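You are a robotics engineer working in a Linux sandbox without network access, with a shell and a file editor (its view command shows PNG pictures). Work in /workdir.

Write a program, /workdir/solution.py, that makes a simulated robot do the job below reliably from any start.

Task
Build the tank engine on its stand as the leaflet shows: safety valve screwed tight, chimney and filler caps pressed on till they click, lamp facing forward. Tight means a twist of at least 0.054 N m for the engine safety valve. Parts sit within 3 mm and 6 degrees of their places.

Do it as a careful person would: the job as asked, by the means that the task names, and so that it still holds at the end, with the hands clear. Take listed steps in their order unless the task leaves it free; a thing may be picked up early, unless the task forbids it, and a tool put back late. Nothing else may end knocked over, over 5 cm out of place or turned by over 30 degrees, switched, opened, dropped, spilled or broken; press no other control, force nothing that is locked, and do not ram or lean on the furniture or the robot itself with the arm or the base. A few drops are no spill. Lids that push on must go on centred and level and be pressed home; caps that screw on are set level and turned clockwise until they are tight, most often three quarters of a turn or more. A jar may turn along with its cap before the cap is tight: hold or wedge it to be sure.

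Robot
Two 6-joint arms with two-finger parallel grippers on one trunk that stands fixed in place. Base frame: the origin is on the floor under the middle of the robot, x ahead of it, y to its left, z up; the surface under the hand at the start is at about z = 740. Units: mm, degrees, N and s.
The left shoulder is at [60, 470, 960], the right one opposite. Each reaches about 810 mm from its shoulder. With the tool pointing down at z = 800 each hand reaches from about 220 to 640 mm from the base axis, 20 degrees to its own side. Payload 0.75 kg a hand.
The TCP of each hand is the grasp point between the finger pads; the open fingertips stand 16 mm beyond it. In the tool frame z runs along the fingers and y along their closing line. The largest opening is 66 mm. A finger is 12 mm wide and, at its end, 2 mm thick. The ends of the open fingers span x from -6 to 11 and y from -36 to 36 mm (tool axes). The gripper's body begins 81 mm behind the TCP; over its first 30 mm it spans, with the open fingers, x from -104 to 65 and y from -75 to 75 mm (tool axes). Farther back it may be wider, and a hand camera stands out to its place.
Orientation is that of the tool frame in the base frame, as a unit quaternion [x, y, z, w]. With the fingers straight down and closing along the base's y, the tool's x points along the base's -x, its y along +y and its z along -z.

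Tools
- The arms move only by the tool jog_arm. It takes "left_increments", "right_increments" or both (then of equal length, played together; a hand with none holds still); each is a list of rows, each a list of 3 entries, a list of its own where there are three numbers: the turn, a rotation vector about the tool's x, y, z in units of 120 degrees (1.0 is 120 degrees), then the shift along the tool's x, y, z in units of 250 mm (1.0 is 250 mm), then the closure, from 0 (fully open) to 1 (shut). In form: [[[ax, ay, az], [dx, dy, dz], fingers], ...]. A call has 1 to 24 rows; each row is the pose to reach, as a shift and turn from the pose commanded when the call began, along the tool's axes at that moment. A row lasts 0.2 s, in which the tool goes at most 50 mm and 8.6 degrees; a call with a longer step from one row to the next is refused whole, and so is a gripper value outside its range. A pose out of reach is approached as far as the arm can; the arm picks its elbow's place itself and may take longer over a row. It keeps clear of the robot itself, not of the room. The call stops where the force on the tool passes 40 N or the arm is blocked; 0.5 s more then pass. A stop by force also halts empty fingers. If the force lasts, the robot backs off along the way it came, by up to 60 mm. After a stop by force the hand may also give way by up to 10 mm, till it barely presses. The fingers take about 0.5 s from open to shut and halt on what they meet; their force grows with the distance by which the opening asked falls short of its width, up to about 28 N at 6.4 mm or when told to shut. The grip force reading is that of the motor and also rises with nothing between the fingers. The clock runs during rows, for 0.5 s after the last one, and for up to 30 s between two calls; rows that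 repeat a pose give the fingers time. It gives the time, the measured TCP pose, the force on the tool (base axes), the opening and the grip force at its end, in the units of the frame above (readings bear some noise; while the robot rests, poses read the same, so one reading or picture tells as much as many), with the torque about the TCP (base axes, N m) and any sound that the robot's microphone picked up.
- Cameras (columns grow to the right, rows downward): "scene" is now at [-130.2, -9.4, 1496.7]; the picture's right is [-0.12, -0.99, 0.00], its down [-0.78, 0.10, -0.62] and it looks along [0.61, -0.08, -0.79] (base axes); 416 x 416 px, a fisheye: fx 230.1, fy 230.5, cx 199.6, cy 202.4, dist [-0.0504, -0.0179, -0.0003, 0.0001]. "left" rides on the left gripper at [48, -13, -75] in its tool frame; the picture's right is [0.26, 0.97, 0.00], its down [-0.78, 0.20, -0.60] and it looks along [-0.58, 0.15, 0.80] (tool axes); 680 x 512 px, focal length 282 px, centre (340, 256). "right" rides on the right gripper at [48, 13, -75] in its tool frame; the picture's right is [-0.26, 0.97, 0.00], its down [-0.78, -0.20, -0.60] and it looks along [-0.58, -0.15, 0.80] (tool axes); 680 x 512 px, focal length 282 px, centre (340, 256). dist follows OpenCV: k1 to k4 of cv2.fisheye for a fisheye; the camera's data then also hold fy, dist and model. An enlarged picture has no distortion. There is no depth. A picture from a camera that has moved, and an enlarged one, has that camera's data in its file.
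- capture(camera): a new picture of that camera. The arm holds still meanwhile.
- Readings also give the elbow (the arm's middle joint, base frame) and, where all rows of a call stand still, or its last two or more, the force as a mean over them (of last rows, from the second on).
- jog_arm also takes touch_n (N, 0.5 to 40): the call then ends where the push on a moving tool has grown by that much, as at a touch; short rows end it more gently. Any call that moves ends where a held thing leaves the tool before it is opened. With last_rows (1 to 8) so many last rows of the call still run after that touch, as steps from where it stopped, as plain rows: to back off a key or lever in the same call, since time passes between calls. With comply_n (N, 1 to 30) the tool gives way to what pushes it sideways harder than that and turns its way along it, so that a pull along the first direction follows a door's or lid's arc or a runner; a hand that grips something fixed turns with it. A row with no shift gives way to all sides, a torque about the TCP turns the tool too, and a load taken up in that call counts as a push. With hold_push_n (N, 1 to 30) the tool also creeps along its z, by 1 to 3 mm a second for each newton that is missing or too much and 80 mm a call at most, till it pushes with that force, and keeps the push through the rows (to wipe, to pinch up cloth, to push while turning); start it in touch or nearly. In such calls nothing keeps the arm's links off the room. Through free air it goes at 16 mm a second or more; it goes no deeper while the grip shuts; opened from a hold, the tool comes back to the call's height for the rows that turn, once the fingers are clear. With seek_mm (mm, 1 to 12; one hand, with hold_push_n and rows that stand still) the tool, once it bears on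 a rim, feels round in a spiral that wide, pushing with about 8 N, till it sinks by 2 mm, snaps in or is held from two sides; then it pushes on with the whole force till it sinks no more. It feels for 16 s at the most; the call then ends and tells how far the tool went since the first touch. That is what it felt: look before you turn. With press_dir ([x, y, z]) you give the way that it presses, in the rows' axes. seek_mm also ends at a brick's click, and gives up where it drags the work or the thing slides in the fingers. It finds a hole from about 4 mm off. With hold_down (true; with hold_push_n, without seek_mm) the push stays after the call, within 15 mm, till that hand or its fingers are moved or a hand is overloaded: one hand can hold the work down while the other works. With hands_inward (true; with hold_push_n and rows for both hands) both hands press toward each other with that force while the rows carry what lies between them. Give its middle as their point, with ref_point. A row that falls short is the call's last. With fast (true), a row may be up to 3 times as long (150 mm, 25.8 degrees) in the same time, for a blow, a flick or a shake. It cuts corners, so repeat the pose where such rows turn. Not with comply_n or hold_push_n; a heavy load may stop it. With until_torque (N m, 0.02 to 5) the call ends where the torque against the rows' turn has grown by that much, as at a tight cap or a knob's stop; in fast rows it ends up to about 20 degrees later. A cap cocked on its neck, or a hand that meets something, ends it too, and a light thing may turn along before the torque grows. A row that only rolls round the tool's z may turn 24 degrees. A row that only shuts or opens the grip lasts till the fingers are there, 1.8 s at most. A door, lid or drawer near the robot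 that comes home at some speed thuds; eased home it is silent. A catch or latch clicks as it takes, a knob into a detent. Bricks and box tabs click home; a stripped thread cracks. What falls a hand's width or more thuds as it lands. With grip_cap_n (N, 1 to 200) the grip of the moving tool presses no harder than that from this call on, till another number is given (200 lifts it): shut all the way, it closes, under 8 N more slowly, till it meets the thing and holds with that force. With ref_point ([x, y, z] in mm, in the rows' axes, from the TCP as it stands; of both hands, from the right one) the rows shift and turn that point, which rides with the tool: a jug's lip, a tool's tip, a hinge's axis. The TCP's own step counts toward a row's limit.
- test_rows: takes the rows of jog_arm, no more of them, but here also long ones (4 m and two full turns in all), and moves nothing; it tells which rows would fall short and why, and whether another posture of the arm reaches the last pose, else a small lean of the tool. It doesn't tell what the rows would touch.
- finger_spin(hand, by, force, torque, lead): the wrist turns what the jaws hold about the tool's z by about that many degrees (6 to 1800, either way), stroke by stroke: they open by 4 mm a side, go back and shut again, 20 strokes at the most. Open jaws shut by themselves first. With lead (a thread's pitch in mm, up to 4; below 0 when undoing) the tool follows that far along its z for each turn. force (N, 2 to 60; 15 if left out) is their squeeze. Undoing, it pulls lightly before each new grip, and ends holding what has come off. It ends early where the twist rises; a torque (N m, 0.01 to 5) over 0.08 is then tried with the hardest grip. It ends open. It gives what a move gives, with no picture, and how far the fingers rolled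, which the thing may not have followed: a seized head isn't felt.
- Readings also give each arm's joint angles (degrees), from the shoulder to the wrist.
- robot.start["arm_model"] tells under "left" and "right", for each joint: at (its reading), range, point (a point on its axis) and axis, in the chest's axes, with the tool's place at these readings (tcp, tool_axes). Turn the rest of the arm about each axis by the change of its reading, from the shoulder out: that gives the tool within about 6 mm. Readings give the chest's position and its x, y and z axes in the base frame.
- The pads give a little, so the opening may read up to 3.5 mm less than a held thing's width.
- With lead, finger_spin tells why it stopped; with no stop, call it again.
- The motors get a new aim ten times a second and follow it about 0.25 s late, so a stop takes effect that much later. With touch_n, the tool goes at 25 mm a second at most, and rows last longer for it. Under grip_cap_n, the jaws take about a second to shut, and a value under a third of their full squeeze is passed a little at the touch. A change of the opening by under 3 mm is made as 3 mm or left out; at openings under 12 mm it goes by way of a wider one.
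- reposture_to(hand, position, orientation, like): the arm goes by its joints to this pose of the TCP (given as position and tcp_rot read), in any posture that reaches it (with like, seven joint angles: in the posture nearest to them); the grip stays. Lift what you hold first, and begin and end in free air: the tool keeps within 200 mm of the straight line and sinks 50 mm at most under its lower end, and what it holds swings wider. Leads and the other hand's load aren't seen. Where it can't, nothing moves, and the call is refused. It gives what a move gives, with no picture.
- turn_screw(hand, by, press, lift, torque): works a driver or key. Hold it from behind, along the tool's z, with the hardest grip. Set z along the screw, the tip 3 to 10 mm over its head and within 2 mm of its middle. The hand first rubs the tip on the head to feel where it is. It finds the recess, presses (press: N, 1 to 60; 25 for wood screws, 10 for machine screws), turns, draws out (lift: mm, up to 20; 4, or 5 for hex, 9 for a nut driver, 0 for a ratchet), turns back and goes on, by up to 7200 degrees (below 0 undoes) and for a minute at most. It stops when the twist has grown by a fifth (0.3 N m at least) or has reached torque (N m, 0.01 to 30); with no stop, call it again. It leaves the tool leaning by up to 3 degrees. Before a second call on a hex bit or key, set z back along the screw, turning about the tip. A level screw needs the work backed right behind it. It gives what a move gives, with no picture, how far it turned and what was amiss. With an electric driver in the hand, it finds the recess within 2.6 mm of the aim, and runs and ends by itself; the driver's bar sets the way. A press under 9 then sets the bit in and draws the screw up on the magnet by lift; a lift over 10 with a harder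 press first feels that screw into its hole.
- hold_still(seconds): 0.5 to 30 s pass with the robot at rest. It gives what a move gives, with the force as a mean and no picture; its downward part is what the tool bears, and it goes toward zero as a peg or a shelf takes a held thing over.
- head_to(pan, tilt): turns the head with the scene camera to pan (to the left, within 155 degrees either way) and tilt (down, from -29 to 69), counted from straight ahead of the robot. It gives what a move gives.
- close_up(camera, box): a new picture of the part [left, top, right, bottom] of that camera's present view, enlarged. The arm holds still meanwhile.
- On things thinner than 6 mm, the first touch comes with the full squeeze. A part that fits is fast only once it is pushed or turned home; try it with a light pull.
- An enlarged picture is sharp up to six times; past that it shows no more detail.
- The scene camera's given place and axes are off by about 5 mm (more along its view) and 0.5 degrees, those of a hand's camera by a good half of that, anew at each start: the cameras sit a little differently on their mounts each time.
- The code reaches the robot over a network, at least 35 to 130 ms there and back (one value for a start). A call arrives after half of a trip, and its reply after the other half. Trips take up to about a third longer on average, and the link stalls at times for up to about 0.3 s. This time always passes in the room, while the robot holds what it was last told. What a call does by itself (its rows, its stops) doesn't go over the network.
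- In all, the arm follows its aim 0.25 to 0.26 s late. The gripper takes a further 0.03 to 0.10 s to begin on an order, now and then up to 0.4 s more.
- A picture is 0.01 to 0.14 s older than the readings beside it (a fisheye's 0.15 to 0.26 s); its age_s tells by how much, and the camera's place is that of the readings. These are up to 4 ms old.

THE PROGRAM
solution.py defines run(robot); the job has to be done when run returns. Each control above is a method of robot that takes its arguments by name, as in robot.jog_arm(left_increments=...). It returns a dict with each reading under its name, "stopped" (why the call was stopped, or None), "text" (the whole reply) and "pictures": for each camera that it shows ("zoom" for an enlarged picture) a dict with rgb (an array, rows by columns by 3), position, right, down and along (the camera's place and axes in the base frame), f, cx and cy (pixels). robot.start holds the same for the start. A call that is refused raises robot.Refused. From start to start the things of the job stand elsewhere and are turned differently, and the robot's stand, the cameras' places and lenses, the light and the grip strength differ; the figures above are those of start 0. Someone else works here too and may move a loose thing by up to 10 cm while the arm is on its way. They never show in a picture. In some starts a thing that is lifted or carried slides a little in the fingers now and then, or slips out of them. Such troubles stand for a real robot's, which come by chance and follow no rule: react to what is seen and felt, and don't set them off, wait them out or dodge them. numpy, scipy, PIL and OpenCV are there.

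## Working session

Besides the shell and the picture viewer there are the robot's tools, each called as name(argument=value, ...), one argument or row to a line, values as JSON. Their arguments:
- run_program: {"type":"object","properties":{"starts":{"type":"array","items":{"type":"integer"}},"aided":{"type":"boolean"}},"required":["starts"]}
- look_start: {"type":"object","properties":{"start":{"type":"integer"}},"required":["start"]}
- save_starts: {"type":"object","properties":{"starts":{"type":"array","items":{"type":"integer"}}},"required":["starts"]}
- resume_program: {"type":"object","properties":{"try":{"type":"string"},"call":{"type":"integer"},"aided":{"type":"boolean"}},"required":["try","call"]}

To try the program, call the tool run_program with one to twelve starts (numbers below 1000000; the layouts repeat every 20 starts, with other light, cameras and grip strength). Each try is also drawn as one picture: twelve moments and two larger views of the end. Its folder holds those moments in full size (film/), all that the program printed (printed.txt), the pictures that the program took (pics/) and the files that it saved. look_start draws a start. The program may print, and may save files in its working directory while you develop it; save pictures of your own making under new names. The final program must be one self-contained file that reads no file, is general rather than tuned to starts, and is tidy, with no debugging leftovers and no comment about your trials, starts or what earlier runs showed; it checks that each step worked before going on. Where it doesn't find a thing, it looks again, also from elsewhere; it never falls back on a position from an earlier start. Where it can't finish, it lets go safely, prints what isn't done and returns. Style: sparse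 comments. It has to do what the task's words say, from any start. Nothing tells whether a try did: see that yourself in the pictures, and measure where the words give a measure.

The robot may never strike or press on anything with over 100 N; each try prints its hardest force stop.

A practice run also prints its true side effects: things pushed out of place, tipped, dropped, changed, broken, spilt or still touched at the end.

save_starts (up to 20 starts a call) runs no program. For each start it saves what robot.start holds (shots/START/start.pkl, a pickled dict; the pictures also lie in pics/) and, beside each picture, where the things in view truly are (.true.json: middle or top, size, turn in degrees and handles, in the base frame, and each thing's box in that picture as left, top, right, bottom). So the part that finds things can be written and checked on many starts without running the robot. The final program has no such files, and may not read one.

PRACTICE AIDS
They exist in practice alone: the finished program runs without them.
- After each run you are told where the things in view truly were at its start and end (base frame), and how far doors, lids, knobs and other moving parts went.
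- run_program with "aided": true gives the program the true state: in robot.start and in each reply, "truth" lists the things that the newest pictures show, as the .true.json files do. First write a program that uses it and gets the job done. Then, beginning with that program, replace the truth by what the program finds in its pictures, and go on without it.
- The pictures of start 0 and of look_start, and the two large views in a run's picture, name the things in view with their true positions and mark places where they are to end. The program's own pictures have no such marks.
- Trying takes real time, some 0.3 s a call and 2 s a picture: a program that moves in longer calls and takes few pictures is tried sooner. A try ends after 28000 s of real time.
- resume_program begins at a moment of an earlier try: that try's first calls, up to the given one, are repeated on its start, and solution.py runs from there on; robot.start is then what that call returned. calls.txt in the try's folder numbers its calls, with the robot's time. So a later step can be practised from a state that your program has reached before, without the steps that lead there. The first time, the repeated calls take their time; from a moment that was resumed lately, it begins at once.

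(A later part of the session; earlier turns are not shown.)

View /workdir/v/a.png

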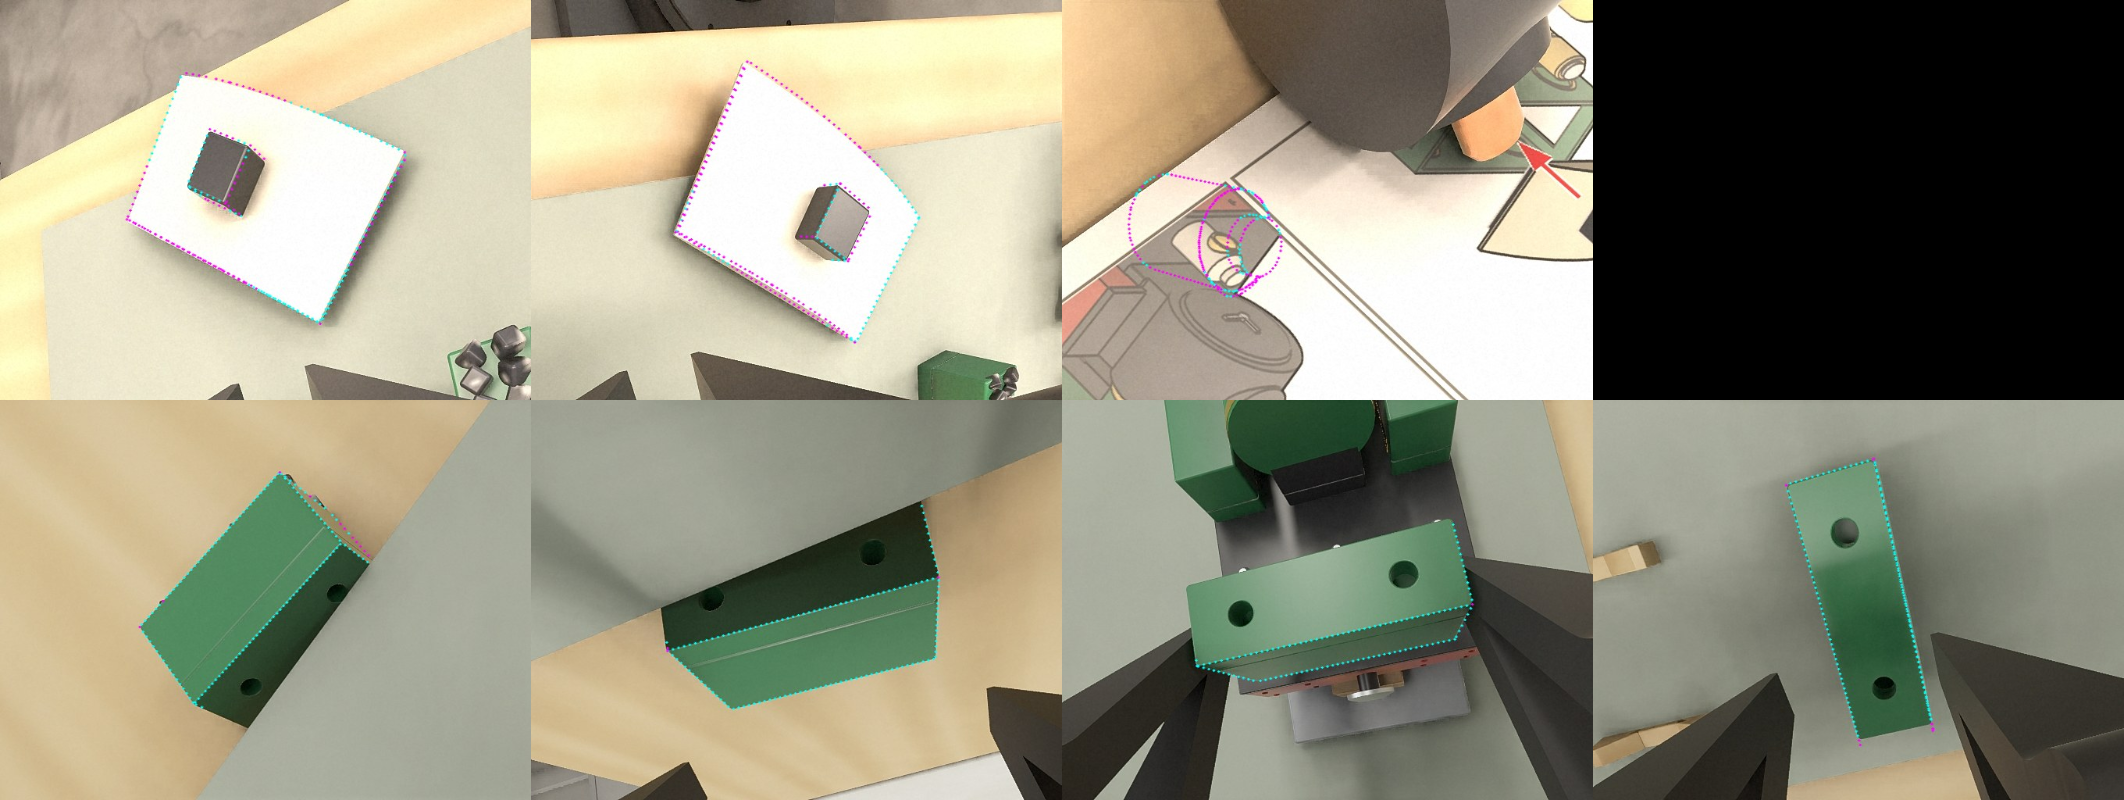

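```bash
cd /workdir; cat src/d_vision.py
```

```text
from c_models import *


# ---------------------------------------------------------------- pictures

TONE_AXES = np.array([[0.3, 0.5, 0.2], [1.5, -1.5, 0], [0.75, 0.75, -1.5]], np.float32)
BOARD_RGB, TABLE_RGB = np.float32([150, 156, 138]), np.float32([208, 178, 127])
# Each paint is a mixture of Gaussians in tone: weight, mean and the lower triangle of the covariance's root.
PAINTS = {
    WOOD: [(0.88, 5.25, 0.21, 0.54, 0.13, -0.01, 0.04, -0.02, 0.03, 0.05),
           (0.12, 4.59, 0.3, 0.69, 0.22, 0, 0.04, 0.01, 0.05, 0.07)],
    BOARD: [(0.97, 5.1, -0.05, 0.14, 0.13, 0, 0.02, 0, 0, 0.03),
            (0.03, 4.36, -0.04, 0.15, 0.35, -0.01, 0.04, 0.01, 0.01, 0.04)],
    SLATE: [(1, 4.98, -0.03, -0.02, 0.21, 0.01, 0.03, 0, 0.01, 0.04)],
    PAPER: [(1, 5.4, 0.03, 0.08, 0.18, 0, 0.04, 0, 0.02, 0.05)],
    YELLOW: [(1, 4.88, 0.34, 1.78, 0.24, -0.04, 0.04, 0.02, 0.04, 0.2)],
    GREEN: [(0.67, 4.46, -0.76, 0.19, 0.27, 0.03, 0.19, -0.03, 0, 0.05),
            (0.33, 4.18, -0.51, 0.36, 0.25, 0.05, 0.19, 0.07, 0.07, 0.09)],
    BLACK: [(0.58, 4.34, 0.02, 0.05, 0.32, 0, 0.03, -0.01, 0, 0.04),
            (0.27, 3.82, 0.01, 0.13, 0.29, 0.03, 0.07, 0.02, 0.03, 0.06),
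            (0.15, 3.94, 0.16, 0.34, 0.24, 0.03, 0.07, 0.05, 0.1, 0.07)],
    RED: [(0.88, 4.06, 1.27, 0.85, 0.15, 0.03, 0.28, 0.02, 0.14, 0.05),
          (0.12, 4.51, 0.97, 0.71, 0.41, -0.21, 0.3, -0.23, 0.16, 0.06)],
    BLUE: [(1, 4.47, -0.61, -0.96, 0.19, -0.02, 0.13, 0, 0.11, 0.05)],
    BRASS: [(0.65, 4.93, 0.26, 1.14, 0.17, 0.01, 0.05, -0.04, 0.03, 0.07),
            (0.19, 5.36, 0.13, 0.68, 0.19, -0.06, 0.05, -0.22, 0.15, 0.12),
            (0.16, 4.73, 0.43, 1.45, 0.17, 0, 0.06, 0.02, 0.08, 0.08)],
    COPPER: [(0.76, 4.85, 0.57, 0.89, 0.24, -0.08, 0.09, -0.12, 0.08, 0.07),
             (0.24, 4.38, 0.52, 0.98, 0.23, -0.03, 0.16, 0, 0.03, 0.13)],
    STEEL: [(0.73, 5.03, 0, 0.05, 0.35, 0.01, 0.03, 0, 0.03, 0.06),
            (0.27, 4.87, 0.06, 0.26, 0.15, 0.03, 0.1, 0.04, 0.14, 0.06)],
    WHITE: [(0.89, 5.19, 0.04, 0.16, 0.25, -0.01, 0.03, -0.04, 0.01, 0.04),
            (0.11, 4.97, 0.09, 0.26, 0.16, 0.01, 0.04, 0, 0.04, 0.04)],
    CREAM: [(1, 5.41, 0.05, 0.17, 0.11, 0, 0.03, -0.01, 0.01, 0.04)],
    SPOKES: [(0.78, 4.06, 1.12, 0.76, 0.25, -0.05, 0.23, -0.02, 0.13, 0.06),
             (0.22, 3.79, 0.63, 0.51, 0.2, 0.01, 0.36, 0.01, 0.22, 0.08)],
}


def tone(rgb):
    """Log brightness and two opponent colours."""
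    return np.log(rgb + np.float32(16)) @ TONE_AXES.T


def paint_table():
    """For each paint and each of 64^3 colours, how well they agree, from 0 to 1."""
    tones = tone(np.indices((64, 64, 64), np.float32).reshape(3, -1).T * 4 + 2)
    density = np.zeros((len(PAINTS), len(tones)), np.float32)
    for paint, mixture in PAINTS.items():
        for weight, *numbers in mixture:
            root = np.zeros((3, 3))
            root[np.tril_indices(3)] = numbers[3:]
            far = np.sum(((tones - numbers[:3]) @ np.linalg.inv(root).T) ** 2, 1)
            density[paint] += weight / np.linalg.det(root) * (1 + far / 12) ** -7.5
    density /= density + 0.08 * density.max(0) + 1
    coal, dim = density[[BLACK, GREEN]].max(0), np.interp(tones[:, 0], [4.4, 5], [0.8, 0.25])
    return np.vstack([density, coal, dim], dtype=np.float32)


PAINT_TABLE = paint_table()


def shade(rgb):
    r, g, b = np.moveaxis(np.minimum(rgb, 255).astype(np.int32) >> 2, -1, 0)
    return r << 12 | g << 6 | b


def paint_chance(rgb, paint):
    return np.where(paint < 0, 0.5, PAINT_TABLE[paint, shade(rgb)])


class Camera(Body):
    def __init__(self, local, carrier=None):
        super().__init__("camera", None, local, carrier)
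        self.balance = np.ones(3, np.float32)


class View:
    """A pinhole picture, the camera that took it and what else stood in its way."""

    def __init__(self, rgb, f, centre, camera, screens=()):
        self.levels, self.f, self.centre = [rgb], f, np.array(centre, float)
        self.camera, self.screens = camera, list(screens)
        self.size = np.array(rgb.shape[1::-1])

    @property
    def eye(self):
        return self.camera.T[:3, 3]

    def frozen(self):
        """The same view, no longer moving with the hand."""
        camera = Camera(self.camera.T)
        camera.balance = self.camera.balance
        return View(self.levels[0], self.f, self.centre, camera, [body.at(body.T) for body in self.screens])

    def shows(self, body, others):
        """The share of a body that is in the picture and not hidden."""
        points = apply(body.T, body.shape.skin(60)[0])
        return np.mean(self.holds(self.project(points), 8) & in_sight(self.eye, points, [*others, *self.screens], 3))

    def project(self, points):
        T = self.camera.T
        c = (points - T[:3, 3]) @ T[:3, :3]
        return c[..., :2] / np.maximum(c[..., 2:], 1e-3) * self.f + self.centre

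    def rays(self, uv):
        flat = (np.asarray(uv, float) - self.centre) / self.f
        return unit(np.insert(flat, 2, 1, -1) @ self.camera.T[:3, :3].T)

    def holds(self, uv, margin=2):
        return np.all((uv > margin) & (uv < self.size - margin), -1)

    def colours(self, uv, step=1.0):
        """Colours at a grid of pixels that lie about a step apart."""
        level = int(np.clip(np.log2(step * 1.2), 0, 4))
        while len(self.levels) <= level:
            self.levels.append(cv2.pyrDown(self.levels[-1]))
        at = ((uv - 0.5) / 2 ** level).astype(np.float32).reshape(len(uv), -1, 2)
        rgb = cv2.remap(self.levels[level], at, None, cv2.INTER_LINEAR, borderMode=cv2.BORDER_REPLICATE)
        return rgb.reshape(uv.shape[:-1] + (3,)) * self.camera.balance


# ---------------------------------------------------------------- fitting bodies to the edges in pictures

class Edges(namedtuple("Edges", "offsets weights step noise worth")):
    """For each sample of an outline, the likeliest edges across it in a picture."""

    def chances(self, moved, blur):
        width = np.maximum(blur * self.step, 1.3 * self.noise)
        return self.weights * np.exp(-0.5 * ((self.offsets - moved[..., None]) / width[:, None]) ** 2)

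    def match(self, moved, blur):
        """The likely offset of each sample's edge, and the belief in it, once the samples have moved."""
        chances = self.chances(moved, blur)
        total = chances.sum(-1)
        return np.sum(chances * self.offsets, -1) / (total + 1e-12), total / (total + 0.06)


class Outline:
    """Even samples of the edges that a body shows to a camera."""

    def __init__(self, body, view, others, count):
        shape, T = body.shape, body.T
        eye = apply(inv(T), view.eye)
        start, run = shape.segments[:, 0], shape.segments[:, 1] - shape.segments[:, 0]
        facing = np.einsum("nkj,nj->nk", shape.sides, eye - start) > 0
        k = np.flatnonzero(np.where(shape.sharp, facing.any(1), facing[:, 0] != facing[:, 1]))
        k = k[view.holds(view.project(apply(T, start[k] + run[k] / 2)))]
        ray = start[k] - eye
        length = np.cumsum(norm(np.cross(run[k], ray)) / np.sum(ray * ray, 1))
        total = length[-1] if len(k) else 0
        count = min(count, int(total * view.f / 2))
        place = (np.arange(count) + 0.5) / max(count, 1) * total
        i = np.searchsorted(length, place)
        k, share = k[i], 1 - (length[i] - place) / np.diff(length, prepend=0)[i]
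        points = start[k] + run[k] * share[:, None] + shape.inset[k]
        across = unit(np.cross(run[k], points - eye))
        across *= np.where(np.einsum("nkj,nj->n", shape.sides[k], across) < 0, -1, 1)[:, None]
        distance = norm(points - eye)
        both = points - shape.inset[k] + across * np.array([-0.1, 0.1])[:, None, None]
        hit, face = (x.reshape(2, -1) for x in shape.cast(eye, both.reshape(-1, 3)))
        paints = np.where(face < 0, -1, shape.face_paints[face])
        behind = (hit[1] - 1) * distance
        flush = np.sum(shape.face_normals[face[0]] * shape.face_normals[face[1]], 1) > 0.75
        seam = flush & (paints[0] == paints[1]) & (behind < 1.5)
        keep = np.flatnonzero((behind > -1) & (face[0] >= 0) & ~seam & (paints != COAL).all(0))
        points = apply(T, points[keep])
        hit, paint = first_hit(view.eye, apply(T, both[1, keep]), others)
        beyond = (hit - 1) * distance[keep]
        outer = np.where(beyond < behind[keep], paint, paints[1, keep])
        clear = (beyond > -1) & view.holds(view.project(points), 3)
        keep = keep[clear]
        self.body, self.view, self.segment, self.share = body, view, k[keep], share[keep]
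        self.points, self.across, self.distance = points[clear], across[keep] @ T[:3, :3].T, distance[keep]
        self.inner, self.outer = paints[0, keep], outer[clear]
        self.spacing = total / max(count, 1) * self.distance

    def search(self, reach):
        """Looks across each sample for the three likeliest edges: their offsets (mm) and weights."""
        view, n = self.view, len(self.points)
        uv = view.project(self.points)
        sideways = view.project(self.points + 0.1 * self.across) * 10 - uv * 10
        tangent = unit(np.cross(self.across, self.points - view.eye))
        lengthways = view.project(self.points + 0.1 * tangent) * 10 - uv * 10
        pixel = 1 / norm(sideways)
        step = np.maximum(reach * self.distance / np.median(self.distance) / 10, 0.7 * pixel)
        grid = (uv[:, None, None] + np.arange(-14, 15)[:, None] * (sideways * step[:, None])[:, None, None]
                + np.array([-1.5, 0, 1.5])[:, None, None] * (lengthways * step[:, None])[:, None, None])
        rgb = view.colours(grid, np.median(step / pixel))
        mean = (rgb[:, 0] + rgb[:, 1] + rgb[:, 2]) / 3
        line = mean @ TONE_AXES.T
        slope = norm(line[:, 4:] + 2 * line[:, 3:-1] - 2 * line[:, 1:-3] - line[:, :-4]) / 3
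        skew = norm((rgb[:, 2, 3:-3] - rgb[:, 0, 3:-3]) @ TONE_AXES.T) * 0.8
        before, here, after = slope[:, :-2], slope[:, 1:-1], slope[:, 2:]
        faint = 0.055 * (line[:, :-6, 0] + line[:, 6:, 0] + 40)
        weight = (here > before) * (here >= after) * here ** 2 / (here ** 2 + faint ** 2)
        weight *= (here ** 2 / (here ** 2 + skew ** 2 + 1e-9)) ** 2 * view.holds(grid[:, 1, 3:-3])
        own = paint_chance(mean, self.inner[:, None])
        weight *= (0.2 + 0.8 * own[:, :-6]) * (1 - 0.7 * own[:, 6:] * (self.inner != self.outer)[:, None])
        best = np.arange(n)[:, None], np.argsort(-weight, 1)[:, :3]
        fine = (before - after)[best] / np.minimum(2 * (before - 2 * here + after)[best], -1e-9)
        self.edges = Edges((best[1] - 11 + np.clip(fine, -1, 1)) * step[:, None], weight[best], step,
                           np.hypot(0.1, np.maximum(0.4 * pixel, 0.3 * step)),
                           np.minimum(self.spacing / 3, 1) * np.minimum(0.7 / pixel, 1) ** 3)
        return self

    def borne_out(self, blur=1.0):
        """The length of the edges that lie where they should."""
        return self.spacing @ self.edges.match(np.zeros(len(self.points)), blur)[1]

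    def lever(self, body):
        """How far the samples move across for a shift (mm) and a turn (degrees) of a body."""
        sign = self.body.rides_on(body) - self.view.camera.rides_on(body)
        return sign * np.hstack([self.across, np.radians(np.cross(self.points - body.middle, self.across))])


def leeway(shift_mm, turn_deg, axes=np.eye(3)):
    """Covariance of a pose, from spreads along some axes."""
    basis = np.kron(np.eye(2), axes)
    return basis @ np.diag(np.r_[np.broadcast_to(shift_mm, 3), np.broadcast_to(turn_deg, 3)] ** 2.0) @ basis.T


def offset(body, T):
    """Shift of a body's middle, and its turn, from another pose of it."""
    return np.r_[body.middle - body.at(T).middle, rotvec(body.T[:3, :3] @ T[:3, :3].T)]


def nudge(body, change):
    body.T = shift(change[:3]) @ turned(body.T, rot(change[3:]), body.middle)


def outlines(views, seen, others, reach, count):
    found = []
    for view in views:
        for body in seen:
            screens = [b for b in (*seen, *others, *view.screens) if b is not body]
            line = Outline(body, view, screens, count)
            if len(line.points) > 5:
                found.append(line.search(reach))
    return found


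def fit(views, seen, free, others=(), reaches=(4, 2, 1), count=260, homes=None, guesses=0):
    """Moves the free bodies, each within its leeway, till the edges of the seen ones lie on those in the views.

    Of so many guesses the best are followed up. Returns the covariance of each free body's pose."""
    bodies = list(free)
    homes = {body: body.local for body in bodies} | (homes or {})
    spread = block_diag(*[free[body] for body in bodies])
    prior = np.linalg.inv(spread)
    for reach in reaches:
        lines = outlines(views, seen, others, reach, count)
        if not lines:
            break
        edges = Edges(*[np.concatenate([getattr(line.edges, name) for line in lines]) for name in Edges._fields])
        lever = np.vstack([np.hstack([line.lever(body) for body in bodies]) for line in lines])
        away = np.concatenate([offset(b, b.carrier.T @ homes[b] if b.carrier else homes[b]) for b in bodies])

        def merit(changes, blur):
            seen_so = np.log(edges.chances(changes @ lever.T, blur).sum(-1) + 0.06) @ edges.worth
            return seen_so - 0.5 * np.sum((changes + away) @ prior * (changes + away), -1)

        changes = np.zeros((1, len(prior)))
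        if guesses:
            tries = 1.5 * RANDOM.multivariate_normal(np.zeros(len(prior)), spread, guesses) - away
            changes = np.vstack([changes, tries[np.argsort(-merit(tries, 2.5))[:11]]])
        for blur in (5, 3.5, 2.5, 1.7, 1.2, 0.8, 0.8)[2 if guesses else 0:]:
            offsets, belief = edges.match(changes @ lever.T, blur)
            pulls = lever.T * (belief * edges.worth / (edges.noise ** 2 + (0.5 * blur * edges.step) ** 2))[:, None]
            normals = prior + pulls @ lever
            changes = np.linalg.solve(normals, pulls @ offsets[..., None] - (prior @ away)[:, None])[..., 0]
        best, guesses = np.argmax(merit(changes, 1)), 0
        spread = np.linalg.inv(normals[best])
        for k, body in enumerate(bodies):
            nudge(body, changes[best, 6 * k:6 * k + 6])
    return {body: spread[6 * k:6 * k + 6, 6 * k:6 * k + 6] for k, body in enumerate(bodies)}


def edge_support(views, seen, others):
    """The share of some bodies' edges that the pictures bear out."""
    lines = outlines(views, seen, others, 1.2, 200)
    return sum(line.borne_out(1.5) for line in lines) / (sum(line.spacing.sum() for line in lines) + 1e-9)


Evidence = namedtuple("Evidence", "total match share")


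def evidence(views, body, others):
    """How much speaks for a body at its pose, how well it matches (0 to 1) and how much of it is in sight."""
    points, normals, piece, area = body.shape.skin(1500)
    points, normals, paints = apply(body.T, points), normals @ body.T[:3, :3].T, body.shape.paints[piece]
    total, painted, edged, share = 0.0, np.zeros(2), np.zeros(2), 0.0
    for view in views:
        screens = [b for b in (*others, *view.screens) if b is not body]
        facing = np.sum(normals * unit(view.eye - points), 1)
        i = np.flatnonzero(facing > 0.15)
        i = i[in_sight(view.eye, points[i], [body])]
        hit, behind = first_hit(view.eye, points[i], screens)
        uv = view.project(points[i])
        weight = facing[i] * area * (hit > 1 - 1.5 / norm(points[i] - view.eye)) * view.holds(uv)
        share = max(share, weight.sum() / (facing[i].sum() * area + 1e-9))
        if weight.sum() == 0:
            continue
        rgb = view.colours(uv[:, None])[:, 0]
        own = paint_chance(rgb, paints[i])
        rare = (np.bincount(paints[i], facing[i]) / facing[i].sum() + 0.03)[paints[i]] ** -0.5
        total += weight * rare @ (own - 0.5 * paint_chance(rgb, behind) - 0.35) / 3
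        painted += weight @ own, weight.sum()
        for line in outlines([view], [body], screens, 1.2, 300):
            total += line.borne_out() - 0.4 * line.spacing.sum()
            edged += line.borne_out(), line.spacing.sum()
    return Evidence(total, np.sqrt(painted[0] * edged[0] / (painted[1] * edged[1] + 1e-9)), share)
```

```bash
cd /workdir; sed -n 1,30p src/c_models.py; sed -n 58,84p src/c_models.py; sed -n 118,186p src/c_models.py; cat dev/replay.py; cat /tmp/cf.py; python3 dev/show.py 036 64 16
```

```text
from b_shape import *


# ---------------------------------------------------------------- the kit: x forward, y left, z up from a part's foot

WOOD, BOARD, SLATE, PAPER, YELLOW, GREEN, BLACK, RED, BLUE, BRASS, COPPER, STEEL, WHITE, CREAM, SPOKES, COAL, DIM = range(17)
SIDES = (1, -1)
FOOTPLATE_PINS = [(111.0, 0), (88.0, 0), (70.0, 0), (47.0, 0), (-42.0, 0), (91.0, 36.0), (75.0, 36.0), (-77.5, 0)] + [
    (x, s * y) for s in SIDES for x, y in ((33.0, 34.5), (-32.0, 34.5), (-77.5, 35.0), (-110.5, 18.0))]


def holes(radius, *places):
    return [(lathe([(radius, -0.1), (radius, 0)], (x, y, 0), sides=16), DIM) for x, y in places]


def bench():
    pieces = [(box(-380.0, 380.0, -110.0, 200.0, -9.0, 0), BOARD), (box(-140.0, 140.0, -42.0, 42.0, 0, 8.0), SLATE),
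              (lathe([(10.0, 0), (10.0, 8.8)], (90.0, -80.0, 0)), WOOD)]
    for s in SIDES:
        pieces += [(box(-112.0, 112.0, s * 23.0, s * 28.7, 8.0, 16.0), STEEL),
                   (box(s * 112.0, s * 124.0, -15.0, 15.0, 8.0, 33.8) + [2, 0, 0], WOOD)]
        for x, way in ((45.0, 1), (45.0, -1), (-45.0, 1), (-45.0, -1)):
            wedge = [(x + way * 6.8, 16.0), (x + way * 21.0, 16.0), (x + way * 21.0, 24.0), (x + way * 17.8, 24.0)]
            pieces.append((prism(wedge, s * 22.8, s * 28.9), YELLOW))
    for x in (230.0, 315.0):
        for y in (119.0, 171.0):
            pieces.append((box(x - 21.0, x + 21.0, y - 3.0, y + 3.0, 0, 3.0), WOOD))
            for s in SIDES:
                wedge = [(x + s * 6.8, 3.0), (x + s * 21.0, 3.0), (x + s * 21.0, 11.1), (x + s * 17.8, 11.1)]
                pieces.append((prism(wedge, y - 3.0, y + 3.0), WOOD))
                   (lathe([(9.0, s * 127.0), (9.0, s * 128.5)], (0, 0, -15.0), "x", 20), STEEL),
                   (box(-51, 47, *y, -22.5, -2.8), BLACK), (box(-43, 39, *y, -35, -22.5), BLACK),
                   (lathe([(8.5, 72.2), (8.5, 99.7)], (0, s * 32.0, -17.0), "x", 16), GREEN)]
        pieces += [(prism([(slot, -2.8), (e * 116.0, -2.8), (e * 116.0, -24), (e * 71, -35.0), (slot, -35.0)], *y), BLACK)
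                   for e, slot in ((1, 47), (-1, -51))]
    return pieces + [(lathe([(2.5, 0), (2.5, 5.3), (1.4, 7.1)], (x, y, 0), sides=12), STEEL) for x, y in FOOTPLATE_PINS]


def toolbox():
    return [(box(-15.0, 15.0, -7.5, 7.5, 0, 15.6), RED), (box(-15.5, 15.5, -8.0, 8.0, 15.6, 17.6), BLACK)] + holes(3.2, (8, 0), (-8, 0))


def tank():
    badge = lathe([(1, -10.7), (1, 10.7)], axis="y", sides=20) * [9.7, 1, 6.0] + [0, 0, 14.8]
    return [(box(-52.5, 52.5, -10.5, 10.5, 0, 29.0), GREEN), (badge, RED),
            (lathe([(3.85, 29.0), (3.85, 34.4), (3.1, 36.0)], (40.0, 0, 0), sides=16), BRASS)] + holes(3.2, (32.5, 0), (-32.5, 0))


def lamp():
    return [(lathe([(7.0, 0), (7.0, 19.0)], sides=20), WHITE), (lathe([(7.0, 19.0), (4.0, 22.0)], sides=20), WHITE),
            (lathe([(4.0, 22.0), (4.0, 25.0)], sides=16), WHITE),
            (lathe([(5.0, 4.8), (5.0, 8.0)], (0, 0, 13.0), "x", 20), BRASS),
            (lathe([(3.7, 8.0), (2.2, 8.8), (0, 9.2)], (0, 0, 13.0), "x", 12), BRASS)] + holes(3.2, (0, 0))


def smokebox():
    return [(box(-17.5, 17.5, -18.0, 18.0, 0, 8.0), BLACK), (box(-17.5, 17.5, -16.0, 16.0, 8.0, 20), BLACK),
    return [(lathe([(13.4, 0), (13.4, 0.5), (12.45, 3.0)]), BRASS),
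            (lathe([(12.45, 3.0), (12.45, 17.0), (11.85, 21.0), (9.2, 24.2), (4.7, 26.3), (0, 27.0)]), BRASS)] + holes(7.2, (0, 0))


def bunker():
    return [(box(-9.25, 9.25, -30.0, 30.0, 0, 36.0), GREEN), (box(-8, 8, -29, 29, 36.0, 39.5), COAL)] + holes(3.2, (0, 18), (0, -18))


def gas_tank():
    return [(lathe([(12.0, 0), (12.75, 0.8), (12.75, 38.0), (8.5, 43.0)]), BLUE),
            (lathe([(2.8, 43.0), (2.8, 48.9)], sides=12), BLUE)] + holes(3.2, (0, 0))


def cab():
    pieces = []
    for s in SIDES:
        y = s * 41.5, s * 44.0
        pieces += [(box(s * 20.0, s * 22.5, -44.0, 44.0, 0, 84.0), GREEN), (box(-20.0, 20.0, *y, 0, 41.8), GREEN),
                   (box(-20.0, 20.0, *y, 76.0, 84.0), GREEN), (box(-20.0, 20.0, s * 28.0, s * 41.5, 0, 5.2), BLACK),
                   (box(-14.5, 14.5, s * 41.5, s * 45.0, 41.8, 42.8), BRASS),
                   (box(s * 19.9, s * 20.0, -41.5, 41.5, 0, 80), DIM), (box(-20.0, 20.0, s * 41.4, s * 41.5, 0, 41.8), DIM)]
        for e in SIDES:
            pieces += [(box(e * 14.5, e * 20.0, *y, 41.8, 76.0), GREEN),
                       (lathe([(10.1, s * 19.6), (10.1, s * 22.9)], (0, e * 27.0, 66.0), "x", 20), BRASS)]
    return pieces


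def roof():
    arch = [(y, 6.2 + 1.3 + 7.2 * (1 - (y / 48.0) ** 2)) for y in np.linspace(-48.0, 48.0, 11)]
    return [(prism(arch + [(-48.0, 6.2), (48.0, 6.2)], -26.5, 26.5, "x"), CREAM),
            (box(-8.9, 8.9, -8.9, 8.9, 14, 24.8), BLACK), (box(-18, 18, -40, 40, 0, 6.2), BLACK)]


def cap():
    return [(lathe([(7.5, 0), (7.5, 10.4), (6.5, 12.2)], sides=24), BRASS),
            (lathe([(6.5, 12.2), (6.5, 12.2 + 1 / 8)], sides=24), BRASS)] + holes(4.6, (0, 0))


def chimney():
    return [(lathe([(12.0, 0), (12.0, 0.7), (7.75, 6.6)]), BLACK), (lathe([(7.75, 6.6), (7.75, 37.8)], sides=24), BLACK),
            (lathe([(7.75, 37.8), (10.8, 42.6), (10.8, 45.5)]), COPPER), (lathe([(8.95, 45.5), (8.95, 48.0)]), COPPER)]


def finger():
    """The finger on the tool's +y side, shut."""
    blade = np.vstack([box(-2.2, 7.8, 0.05, 1.45, 17.0, 17.0), box(-23.8, 20.1, 6.0, 29.5, -45.5, -45.5)])
    base = [(-23.8, -45.5), (20.1, -45.5), (19.0, -57.5), (19.0, -80), (-6.1, -80), (-25.1, -53.5)]
    return [(blade, BLACK), (lathe([(8.8, 6.7), (8.8, 25.3)], (18.5, 0, -49.8), "y", 24), BLACK),
            (prism(base, 6.3, 25.3), BLACK)]


def palm():
    return [(box(-27, 37, -77.5, 77.5, -108, -77), BLACK), (box(35, 72, -30, 30, -100, -63.5), BLACK),
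            (prism([(-25, -108), (-25, -135), (-68, -147), (-108, -128), (-98, -102)], -28, 28), BLACK),
            (box(-34, 34, -34, 34, -235, -108), BLACK)]


def shroud():
    """More than all that a hand may hide."""
    return [(np.vstack([box(-20, 25, -50, 50, 30, 30), box(-45, 85, -95, 95, -150, -60)]), BLACK),
            (box(-130, 50, -50, 50, -250, -80), BLACK)]


def platform():
    """What the robot keeps its hands away from, in its base frame."""
    return [(box(-100, 205, -700, 700, 700, 858), BLACK)]


MODELS = {"wheelset": wheelset, "chassis": chassis, "toolbox": toolbox, "tank": tank, "lamp": lamp,
from hook import *
import re
def rundir(r,s): return glob.glob('/workdir/runs/%03d_start%s'%(int(r),s))[0]
@cache
def picmap(d):
    F=sorted((f for f in glob.glob(d+'/pics/*.json') if not os.path.basename(f).startswith('000') and 'true' not in f),key=lambda f:int(os.path.basename(f).split('_')[0]))
    N=[int(l.split()[0]) for l in open(d+'/calls.txt') if 'capture' in l or 'close_up' in l]
    return dict(zip(N[::-1],F[::-1]))
def picture(d,n):
    f=picmap(d)[n]; p=json.load(open(f)); p['rgb']=cv2.imread(f[:-4]+'png')[:,:,::-1].copy(); p['name']=f.split('_')[-1][:-5]; return p
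def looks(r,s):
    d=rundir(r,s)
    for f in sorted(glob.glob(d+'/s/*_look.pkl')):
        n=int(os.path.basename(f)[:4]); B=restore(f); p=picture(d,n); arm=B.scene.arms[HANDS.index(p['name'])]; arm.picture=p
        yield n,B,arm,view_of(p,arm.camera,arm.fingers)
def zoomed(d,n,arm):
    z=picture(d,n); c=Camera(frame((inv(pose_of(arm.picture))@pose_of(z))[:3,:3]),arm.camera); c.balance=arm.camera.balance; return view_of(z,c,arm.fingers)
import sys; sys.path.insert(0,'/workdir/dev')
from replay import *
r,s,kind,a,b=sys.argv[1:6]; a,b=int(a),int(b); d=rundir(r,s); tr=np.array(eval(sys.argv[6])) if len(sys.argv)>6 else 0
for n,B,arm,view in looks(r,s):
    if not a<=n<=b: continue
    S=B.scene; P=[p for p in S.loose if p.kind==kind]
    if not P or 'zoom' not in picmap(d).get(n+1,''): continue
    part=P[0]; z=zoomed(d,n+1,arm); arm.close_up=lambda v,p,z=z:z; T=part.T
    ok=S.confirm(arm,view.frozen(),part); e=evidence([z],part,S.things(part))
    print(n,ok,(part.middle-tr).round(1),'m %.2f'%e.match,part.T[:3,2].round(2),[round(h) for h,_ in part.rivals],flush=True)
```

View /workdir/v/a.png

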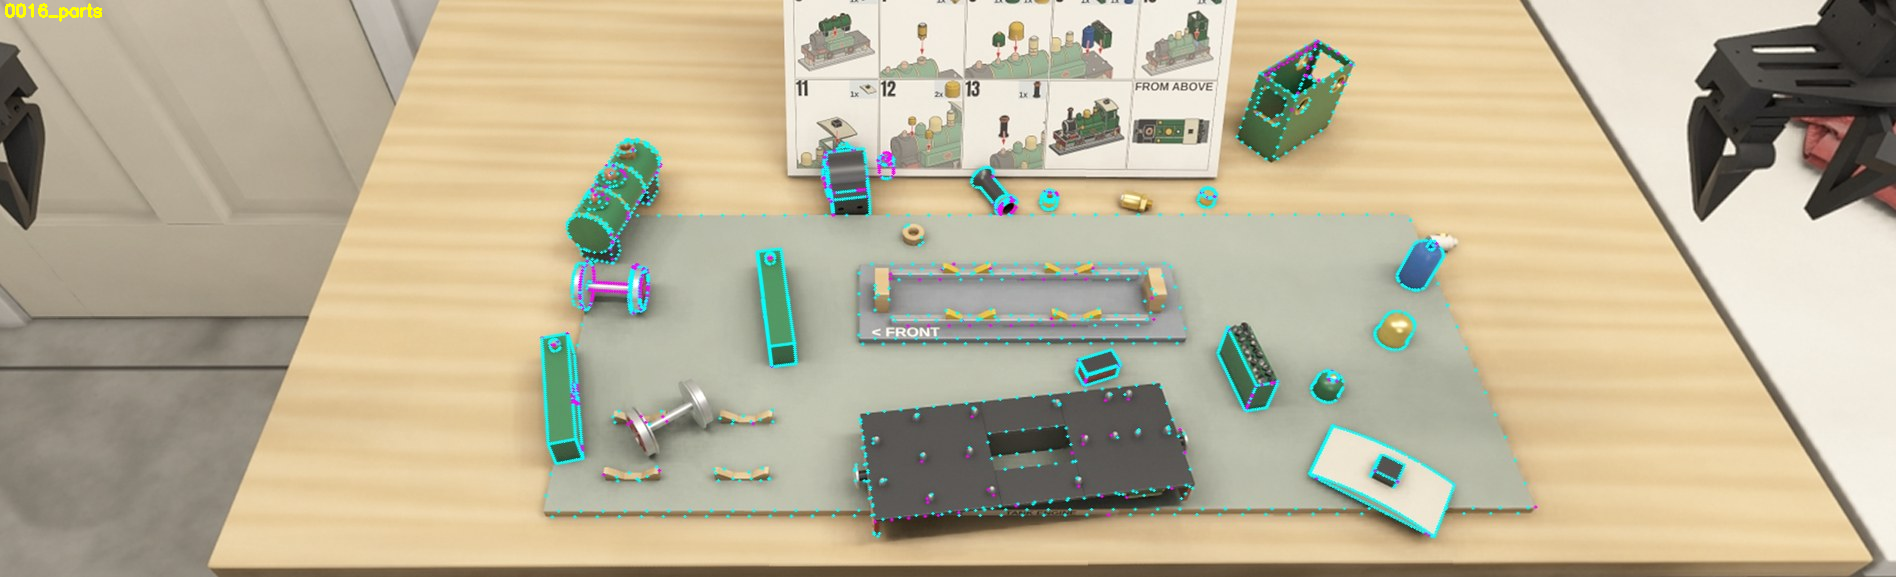

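```bash
cd /workdir; cat src/e_search.py | sed -n 1,331p
```

```text
from d_vision import *


# ---------------------------------------------------------------- searching pictures for parts

HALF_TURN = about("z", 180)


def sphere(count):
    k = np.arange(count) + 0.5
    z = 1 - 2 * k / count
    return np.stack([np.sqrt(1 - z * z) * np.cos(2.399963 * k), np.sqrt(1 - z * z) * np.sin(2.399963 * k), z], 1)


SIGHTS = sphere(90)


@cache
def hull_corners(shape):
    return shape.corners[ConvexHull(shape.corners).vertices]


@cache
def centre_of_mass(shape):
    points = shape.low + (shape.high - shape.low) * RANDOM.random((20000, 3))
    return points[shape.depth(points, 1) < 0].mean(0)


@cache
def rests(shape):
    """Turns in which a shape can lie on a level top, and the height of its middle then."""
    hull = ConvexHull(shape.corners)
    normals, drop = hull.equations[:, :3], -hull.equations[:, :3] @ centre_of_mass(shape) - hull.equations[:, 3]
    feet = centre_of_mass(shape) + normals * drop[:, None]
    downs = [-UP]
    for down in normals[(feet @ normals.T + hull.equations[:, 3]).max(1) < 0.05]:
        if angle(np.array(downs), down).min() > 9:
            downs.append(down)
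    turns = np.array([swing(down, -UP) for down in downs])
    return turns, -(turns[:, 2] @ (hull_corners(shape) - shape.middle).T).min(1)


@cache
def faces_in_sight(shape, count=64):
    """From each of the SIGHTS, an even choice of the points that show, with area vectors and paints."""
    points, normals, piece, area = shape.skin(900)
    order = np.argsort(shape.paints[piece], kind="stable")
    found = []
    for sight in SIGHTS:
        i = order[normals[order] @ sight > 0.1]
        i = i[shape.cast(sight * 2e3, points[i])[0] > 0.9995]
        sums = np.cumsum(normals[i] @ sight)
        i = i[np.searchsorted(sums, (np.arange(count) + 0.5) / count * sums[-1])]
        vectors = normals[i] / (normals[i] @ sight)[:, None] * sums[-1] * area / count
        found.append((points[i] - shape.middle - 0.3 * normals[i], vectors, shape.paints[piece[i]]))
    points, vectors, paints = zip(*found)
    return np.float32(points), np.float32(vectors), np.array(paints)


class Canvas:
    """A view as a raster that tells how deep the known things lie and how well they explain its colours."""

    def __init__(self, view, bodies, step):
        self.view, self.step = view, step
        width, height = (view.size / step).astype(int)
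        self.uv = (np.stack(np.meshgrid(np.arange(width), np.arange(height)), -1).astype(np.float32) + 0.5) * step
        self.shades = shade(view.colours(self.uv, step * 0.8))
        self.depth = np.full((height, width), 1e4, np.float32)
        self.known = np.full((height, width), 0.7, np.float32)
        for body in (*bodies, *view.screens):
            self.add(body)

    def add(self, body):
        view = self.view
        uv = view.project(apply(body.T, hull_corners(body.shape))) / self.step
        (left, top), (right, bottom) = np.clip([uv.min(0) - 2, uv.max(0) + 3], 0, self.depth.shape[::-1]).astype(int)
        for row in range(top, bottom if right > left else top, 64):
            band = np.s_[row:min(row + 64, bottom), left:right]
            rays = view.rays(self.uv[band])
            hit, paint = (x.reshape(rays.shape[:2]) for x in first_hit(view.eye, view.eye + rays.reshape(-1, 3), [body]))
            nearer = hit < self.depth[band]
            least = 1 if body in view.screens else 0.6 * (body.kind in KIT)
            known = np.maximum(PAINT_TABLE[paint, self.shades[band]], least) * nearer
            self.depth[band] = np.minimum(self.depth[band], hit)
            rim = cv2.dilate(known.astype(np.float32), np.ones((3, 3), np.uint8))
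            self.known[band] = np.where(nearer, known, np.maximum(self.known[band], rim))

    def score(self, shape, R, middles):
        """For many poses of a shape: the area that it newly explains, less the area that it gets wrong."""
        T = self.view.camera.T
        sights = np.einsum("nji,nj->ni", R, unit(T[:3, 3] - middles))
        points, vectors, paints = (x[np.argmax(sights @ SIGHTS.T, 1)] for x in faces_in_sight(shape))
        c = points @ np.float32(np.swapaxes(R, 1, 2) @ T[:3, :3]) + np.float32((middles - T[:3, 3]) @ T[:3, :3])[:, None]
        u, v = ((c[..., k] / c[..., 2] * (self.view.f / self.step) + self.view.centre[k] / self.step).astype(int)
                for k in range(2))
        height, width = self.depth.shape
        cell = np.clip(v, 0, height - 1) * width + np.clip(u, 0, width - 1)
        shown = (u >= 0) & (u < width) & (v >= 0) & (v < height) & (self.depth.ravel()[cell] > norm(c) - 12)
        gain = PAINT_TABLE[paints, self.shades.ravel()[cell]] - self.known.ravel()[cell] - 0.15
        return np.sum(np.where(shown, gain, -0.05) * np.maximum(vectors @ np.float32(sights)[..., None], 0)[..., 0], 1)

    def seeds(self, shape, level, allowed, count):
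        """Places at a level where most of a shape's colours are unexplained."""
        view = self.view
        share = np.bincount(faces_in_sight(shape)[2].ravel()) / faces_in_sight(shape)[2].size
        gain = np.maximum(PAINT_TABLE[np.flatnonzero(share > 0.08)].max(0)[self.shades] - self.known, 0) ** 2
        size = max(shape.radius * view.f / self.step / np.median(self.depth[self.depth < 1e4]), 3)
        gain = cv2.blur(cv2.blur(gain, (int(size), int(size))), (int(size), int(size)))
        peaks = np.argwhere((gain == cv2.dilate(gain, np.ones((int(size),) * 2, np.uint8))) & (gain > 0.01))
        peaks = peaks[np.argsort(-gain[tuple(peaks.T)])]
        rays = view.rays(self.uv[tuple(peaks.T)])
        places = view.eye + rays * ((level - view.eye[2]) / np.minimum(rays[:, 2], -1e-3))[:, None]
        return places[allowed(places)][:count]

    def poses_near(self, shape, seed, level, count=3000):
        """The best poses, in different turns, of a shape that lies near the ray through a seed."""
        turns, heights = rests(shape)
        k = RANDOM.integers(len(turns), size=count) * (RANDOM.random(count) < 0.65)
        R = about("z", RANDOM.uniform(0, 360, count)) @ turns[k]
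        R[::10] = Rotation.random(len(R[::10]), random_state=RANDOM).as_matrix()
        ray = unit(seed - self.view.eye)
        middles = seed + ray * ((level + heights[k] - seed[2]) / ray[2])[:, None]
        middles[:, :2] += RANDOM.normal(0, 0.22 * shape.radius, (count, 2))
        best = self.distinct(R, self.score(shape, R, middles), 24, 25)
        R, middles = R[best], middles[best]
        for spread in (1, 0.7, 0.5, 0.35, 0.2):
            noise = RANDOM.normal(0, spread, (len(R), 40, 6)) * (np.arange(40) > 0)[:, None]
            R = rot(noise[..., :3] * [6, 6, 16]) @ R[:, None]
            middles = middles[:, None] + noise[..., 3:] * np.array([0.13, 0.13, 0]) * shape.radius
            scores = self.score(shape, R.reshape(-1, 3, 3), middles.reshape(-1, 3)).reshape(len(R), -1)
            best = np.arange(len(R)), scores.argmax(1)
            R, middles, scores = R[best], middles[best], scores[best]
        return [(scores[i], frame(R[i], middles[i] - R[i] @ shape.middle)) for i in np.argsort(-scores)]

    @staticmethod
    def distinct(R, scores, count, apart):
        order, chosen = np.argsort(-scores)[:600], []
        while len(order) and len(chosen) < count:
            chosen.append(order[0])
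            order = order[np.sum(R[order] * R[order[0]], (1, 2)) < 1 + 2 * np.cos(np.radians(apart))]
        return chosen


def gap_below(body, grounds):
    """How far a body stands off what it could lie on; an upright valve's stub may be in a hole."""
    points = np.vstack([body.shape.skin(1500)[0], hull_corners(body.shape)])
    if body.kind == "valve" and body.T[2, 2] > 0.9:
        points = points[points[:, 2] > -0.2]
    return min(ground.shape.depth(apply(inv(ground.T) @ body.T, points), 60).min() for ground in grounds)


def set_down(body, eye, grounds):
    """Slides a body along the line of sight till it touches the ground: the last of them, if it only grazes the others then."""
    ray, start = unit(body.middle - eye), body.T
    for tops, steps in ((grounds[-1:], 2), (grounds, 4)):
        body.T = start
        for _ in range(steps):
            body.T = shift(ray * np.clip(gap_below(body, tops) / -ray[2], -25, 25)) @ body.T
        if abs(gap_below(body, grounds)) < 2.5:
            break


def alike(kind, A, B, distance, turn):
    """Whether two poses of a part are near each other, but for its symmetry."""
    middle = SHAPES[kind].middle
    return norm(apply(A, middle) - apply(B, middle)) < distance and norm(misturn(kind, A, B)) < turn


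def misturn(kind, A, B):
    """The least turn from pose A to one that looks like B."""
    return rotvec(nearest_twin(kind, B, A)[:3, :3] @ A[:3, :3].T)


def nearest_twin(kind, T, near):
    """Of the poses of a part that its symmetry makes the same as T, the one most like near."""
    twins = T @ symmetries(kind, 360)
    return twins[np.argmax(np.sum(twins[:, :3, :3] * near[:3, :3], (1, 2)))]


@cache
def symmetries(kind, steps):
    spins = np.arange(steps) * 360 / steps
    if kind == "wheelset":
        return frame(np.vstack([about("y", spins), HALF_TURN @ about("y", spins)]))
    return frame(about("z", spins if kind in ROUND else [0, 180] if kind in TWO_WAY else [0]))


def look_alikes(body):
    """Other turns of a part about its middle that have nearly the same outline."""
    turns = [about("x", 180)] if body.kind == "lamp" else [HALF_TURN, about("x", 180), about("y", 180)]
    if body.kind in ("smokebox", "boiler", "toolbox"):
        turns += [about("z" if body.kind == "smokebox" else "x", a) for a in (90, 270)]
    poses = [body.T]
    others = [body.T @ turned(np.eye(4), R, body.shape.middle) for R in turns]
    for T in others + [turned(body.T, swing(body.T[:3, 2], UP), body.middle)]:
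        if not any(alike(body.kind, T, other, 5, 10) for other in poses):
            poses.append(T)
    return poses[1:]


def likelihood(body, others):
    """A share to add to the evidence for a pose: less where it would fall over or is upside down, more where it is upright."""
    points = apply(body.T, np.vstack([body.shape.skin(1500)[0], hull_corners(body.shape)]))
    near = [other for other in others if norm(other.middle - body.middle) < other.shape.radius + body.shape.radius]
    feet = points[sum(other.shape.depth(apply(inv(other.T), points), 4) < 2 for other in near) > np.zeros(len(points)), :2]
    feet -= apply(body.T, centre_of_mass(body.shape))[:2]
    overhang = -(feet @ about("z", np.arange(0, 360, 15))[:, :2, 0].T).max(0).min() if len(feet) else 10
    upright = np.trunc(body.T[2, 2] / 0.99) * (body.kind != "wheelset")
    return 0.1 * upright - np.clip(0.03 * (overhang - 1), 0, 0.25)


def spin(views, body, others, span, step):
    """Turns a part about its own axis to where it matches best."""
    angles = np.arange(-span, span + 1, step)
    poses = body.T @ frame(about("z", angles))
    totals = np.array([evidence(views, body.at(T), others).total for T in poses])
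    totals -= np.minimum(np.abs(angles) / 8, 5) + 20 * (poses[:, 2, 0] < -0.6) * (body.carrier is None)
    near = np.abs(angles - angles[totals.argmax()]) < min(1.5 * step, 8)
    body.T = body.T @ frame(about("z", np.average(angles[near], weights=np.exp((totals[near] - totals.max()) / 2))))


def polish(view, body, others, grounds):
    """Fits a part to a view, lying flat on any grounds if it nearly does; returns the evidence for it, and the part."""
    for reaches in ((0.07 * body.shape.radius + 2.5, 2.5), (2, 1.2)):
        ups = rests(body.shape)[0][:, 2] @ body.T[:3, :3].T
        up = ups[np.argmax(ups[:, 2])]
        flat = bool(grounds) and angle(up, UP) < (12 if reaches[0] > 2 else 3)
        if flat:
            body.T = turned(body.T, swing(up, UP), body.middle)
        if grounds:
            set_down(body, view.eye, grounds)
        across = swing(UP, unit(body.middle - view.eye))
        fit([view], [body], {body: block_diag(leeway([4, 4, 1], 1, across)[:3, :3], np.diag([9, 9, 64]) * (1 if flat else 3))},
            others, reaches, 120)
        if body.kind == "lamp":
            spin([view], body, others, *((180, 20) if reaches[0] > 2 else (16, 4)))
    found = evidence([view], body, others)
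    return found._replace(total=found.total + min(abs(found.total), 150) * likelihood(body, others)), body


def ranked(found):
    """The distinct ones of some finds, the likeliest first."""
    best = []
    for proof, body in sorted(found, key=lambda f: -f[0].total):
        if not any(alike(body.kind, body.T, other.T, 5, 15) for _, other in best):
            best.append((proof, body))
    return best


def search(canvas, kind, others, grounds, level, allowed, seeds=5):
    """The likeliest poses in a picture of a part that lies near a level, each with the evidence for it."""
    shape = SHAPES[kind]
    poses = [pose for seed in canvas.seeds(shape, level + 0.4 * min(shape.high - shape.low), allowed, seeds)
             for pose in canvas.poses_near(shape, seed, level)]
    poses.sort(key=lambda pose: -pose[0])
    tried, found = [], []
    for score, T in poses:
        crowded = sum(norm(T[:3, 3] - t[:3, 3]) < 2 * shape.radius for t in tried) > 4
        if len(tried) < 9 and score > 0.4 * max(poses[0][0], 0) and not crowded and not any(alike(kind, T, t, 10, 25) for t in tried):
            tried.append(T)
            found.append(polish(canvas.view, Body(kind, shape, T), others, grounds))
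    if found:
        found += [polish(canvas.view, Body(kind, shape, T), others, grounds) for T in look_alikes(ranked(found)[0][1])]
    return ranked(found)


def mosaic(tiles, camera, f, low, high):
    """Enlarged pictures of one camera, joined on the part of its image plane from low to high."""
    size = np.ceil((high - low) * f).astype(int)
    rgb, best = np.empty((size[1], size[0], 3), np.uint8), np.zeros(size[::-1], np.uint8)
    rgb[:] = TABLE_RGB
    whole = View(rgb, f, -low * f, camera)
    for tile in tiles:
        corners = np.array([(0, 0), (1, 0), (1, 1), (0, 1)]) * tile.size
        H = cv2.getPerspectiveTransform(np.float32(corners - 0.5), np.float32(whole.project(whole.eye + tile.rays(corners)) - 0.5))
        inside = np.minimum.outer(*[np.minimum(np.arange(n), np.arange(n)[::-1]) for n in tile.size[::-1]])
        inside = cv2.warpPerspective(np.uint8(np.minimum(inside, 255)), H, size)
        better = inside > np.maximum(best, 1)
        rgb[better], best[better] = cv2.warpPerspective(tile.levels[0], H, size, flags=cv2.INTER_CUBIC)[better], inside[better]
    return whole


def find_bench(view, level):
    """The board with its stand; the camera's colours and its tilt are set by them."""
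    camera = view.camera
    grid = np.stack(np.meshgrid(np.arange(150, 950, 4.0), np.arange(-800, 800, 4.0), level, indexing="ij"), -1)[:, :, 0]
    uv = view.project(grid)
    rgb = view.colours(uv, 4)
    tones = tone(rgb)
    wood = view.holds(uv) & (np.abs(tones[..., 1] - 0.24) < 0.2) & (np.abs(tones[..., 2] - 0.58) < 0.25) & (tones[..., 0] > 4.6)
    if wood.sum() < 500:
        return None
    camera.balance *= TABLE_RGB / np.median(rgb[wood], 0)
    shades = shade(view.colours(uv, 4))
    board, slate = (np.float32(PAINT_TABLE[paint][shades] * view.holds(uv)) for paint in (BOARD, SLATE))
    points, normals, piece, _ = SHAPES["bench"].skin(3000)
    points, piece = points[normals[:, 2] > 0.9], piece[normals[:, 2] > 0.9]
    found = []
    for yaw in (*range(75, 106, 3), *range(255, 286, 3)):
        cells = np.round((points @ about("z", yaw).T)[:, :2] / 4).astype(int) + 110
        total = 0
        for chance, paint, weight in ((board, BOARD, 1), (slate, SLATE, 3)):
            kernel = np.zeros((221, 221), np.float32)
            np.add.at(kernel, tuple(cells[SHAPES["bench"].paints[piece] == paint].T), weight)
            total = total + cv2.filter2D(chance, -1, kernel, borderType=cv2.BORDER_CONSTANT)
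        found.append((total.max(), frame(about("z", yaw), grid.reshape(-1, 3)[total.argmax()])))
    bench = Body("bench", SHAPES["bench"], max(found, key=lambda f: f[0])[1])
    fit([view], [bench], {bench: leeway([20, 20, 0.01], [0.01, 0.01, 3])}, reaches=(25, 12), count=400)
    fit([view], [bench], {bench: leeway([20, 20, 2], [0.01, 0.01, 1]), camera: leeway(5, 0.5)},
        reaches=(8, 4, 2, 1, 1), count=900)
    balance_by_board(view, bench, [])
    return bench if evidence([view], bench, []).match > 0.5 else None


def balance_by_board(view, bench, others):
    points, _, piece, _ = bench.shape.skin(3000)
    points = apply(bench.T, points[(piece == 0) & (points[:, 2] > -0.1)])
    uv = view.project(points)
    uv = uv[view.holds(uv) & in_sight(view.eye, points, [bench, *others, *view.screens])]
    if len(uv) > 30:
        view.camera.balance *= BOARD_RGB / np.median(view.colours(uv[:, None], 3)[:, 0], 0)


def find_leaflet(canvas, bench):
    shape, count = SHAPES["leaflet"], 6000
    T = bench.T @ frame(about("z", RANDOM.normal(-90, 10, count)), RANDOM.normal([0, -210, -9], [60, 40, 0], (count, 3)))
    best = np.argsort(-canvas.score(shape, T[:, :3, :3], T[:, :3, :3] @ shape.middle + T[:, :3, 3]))[:6]
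    found = [Body("leaflet", shape, pose) for pose in T[best]]
    for leaflet in found:
        fit([canvas.view], [leaflet], {leaflet: leeway([20, 20, 0.01], [0.01, 0.01, 5])}, reaches=(30, 15, 6, 3))
    return max(found, key=lambda leaflet: evidence([canvas.view], leaflet, [bench]).total)
```

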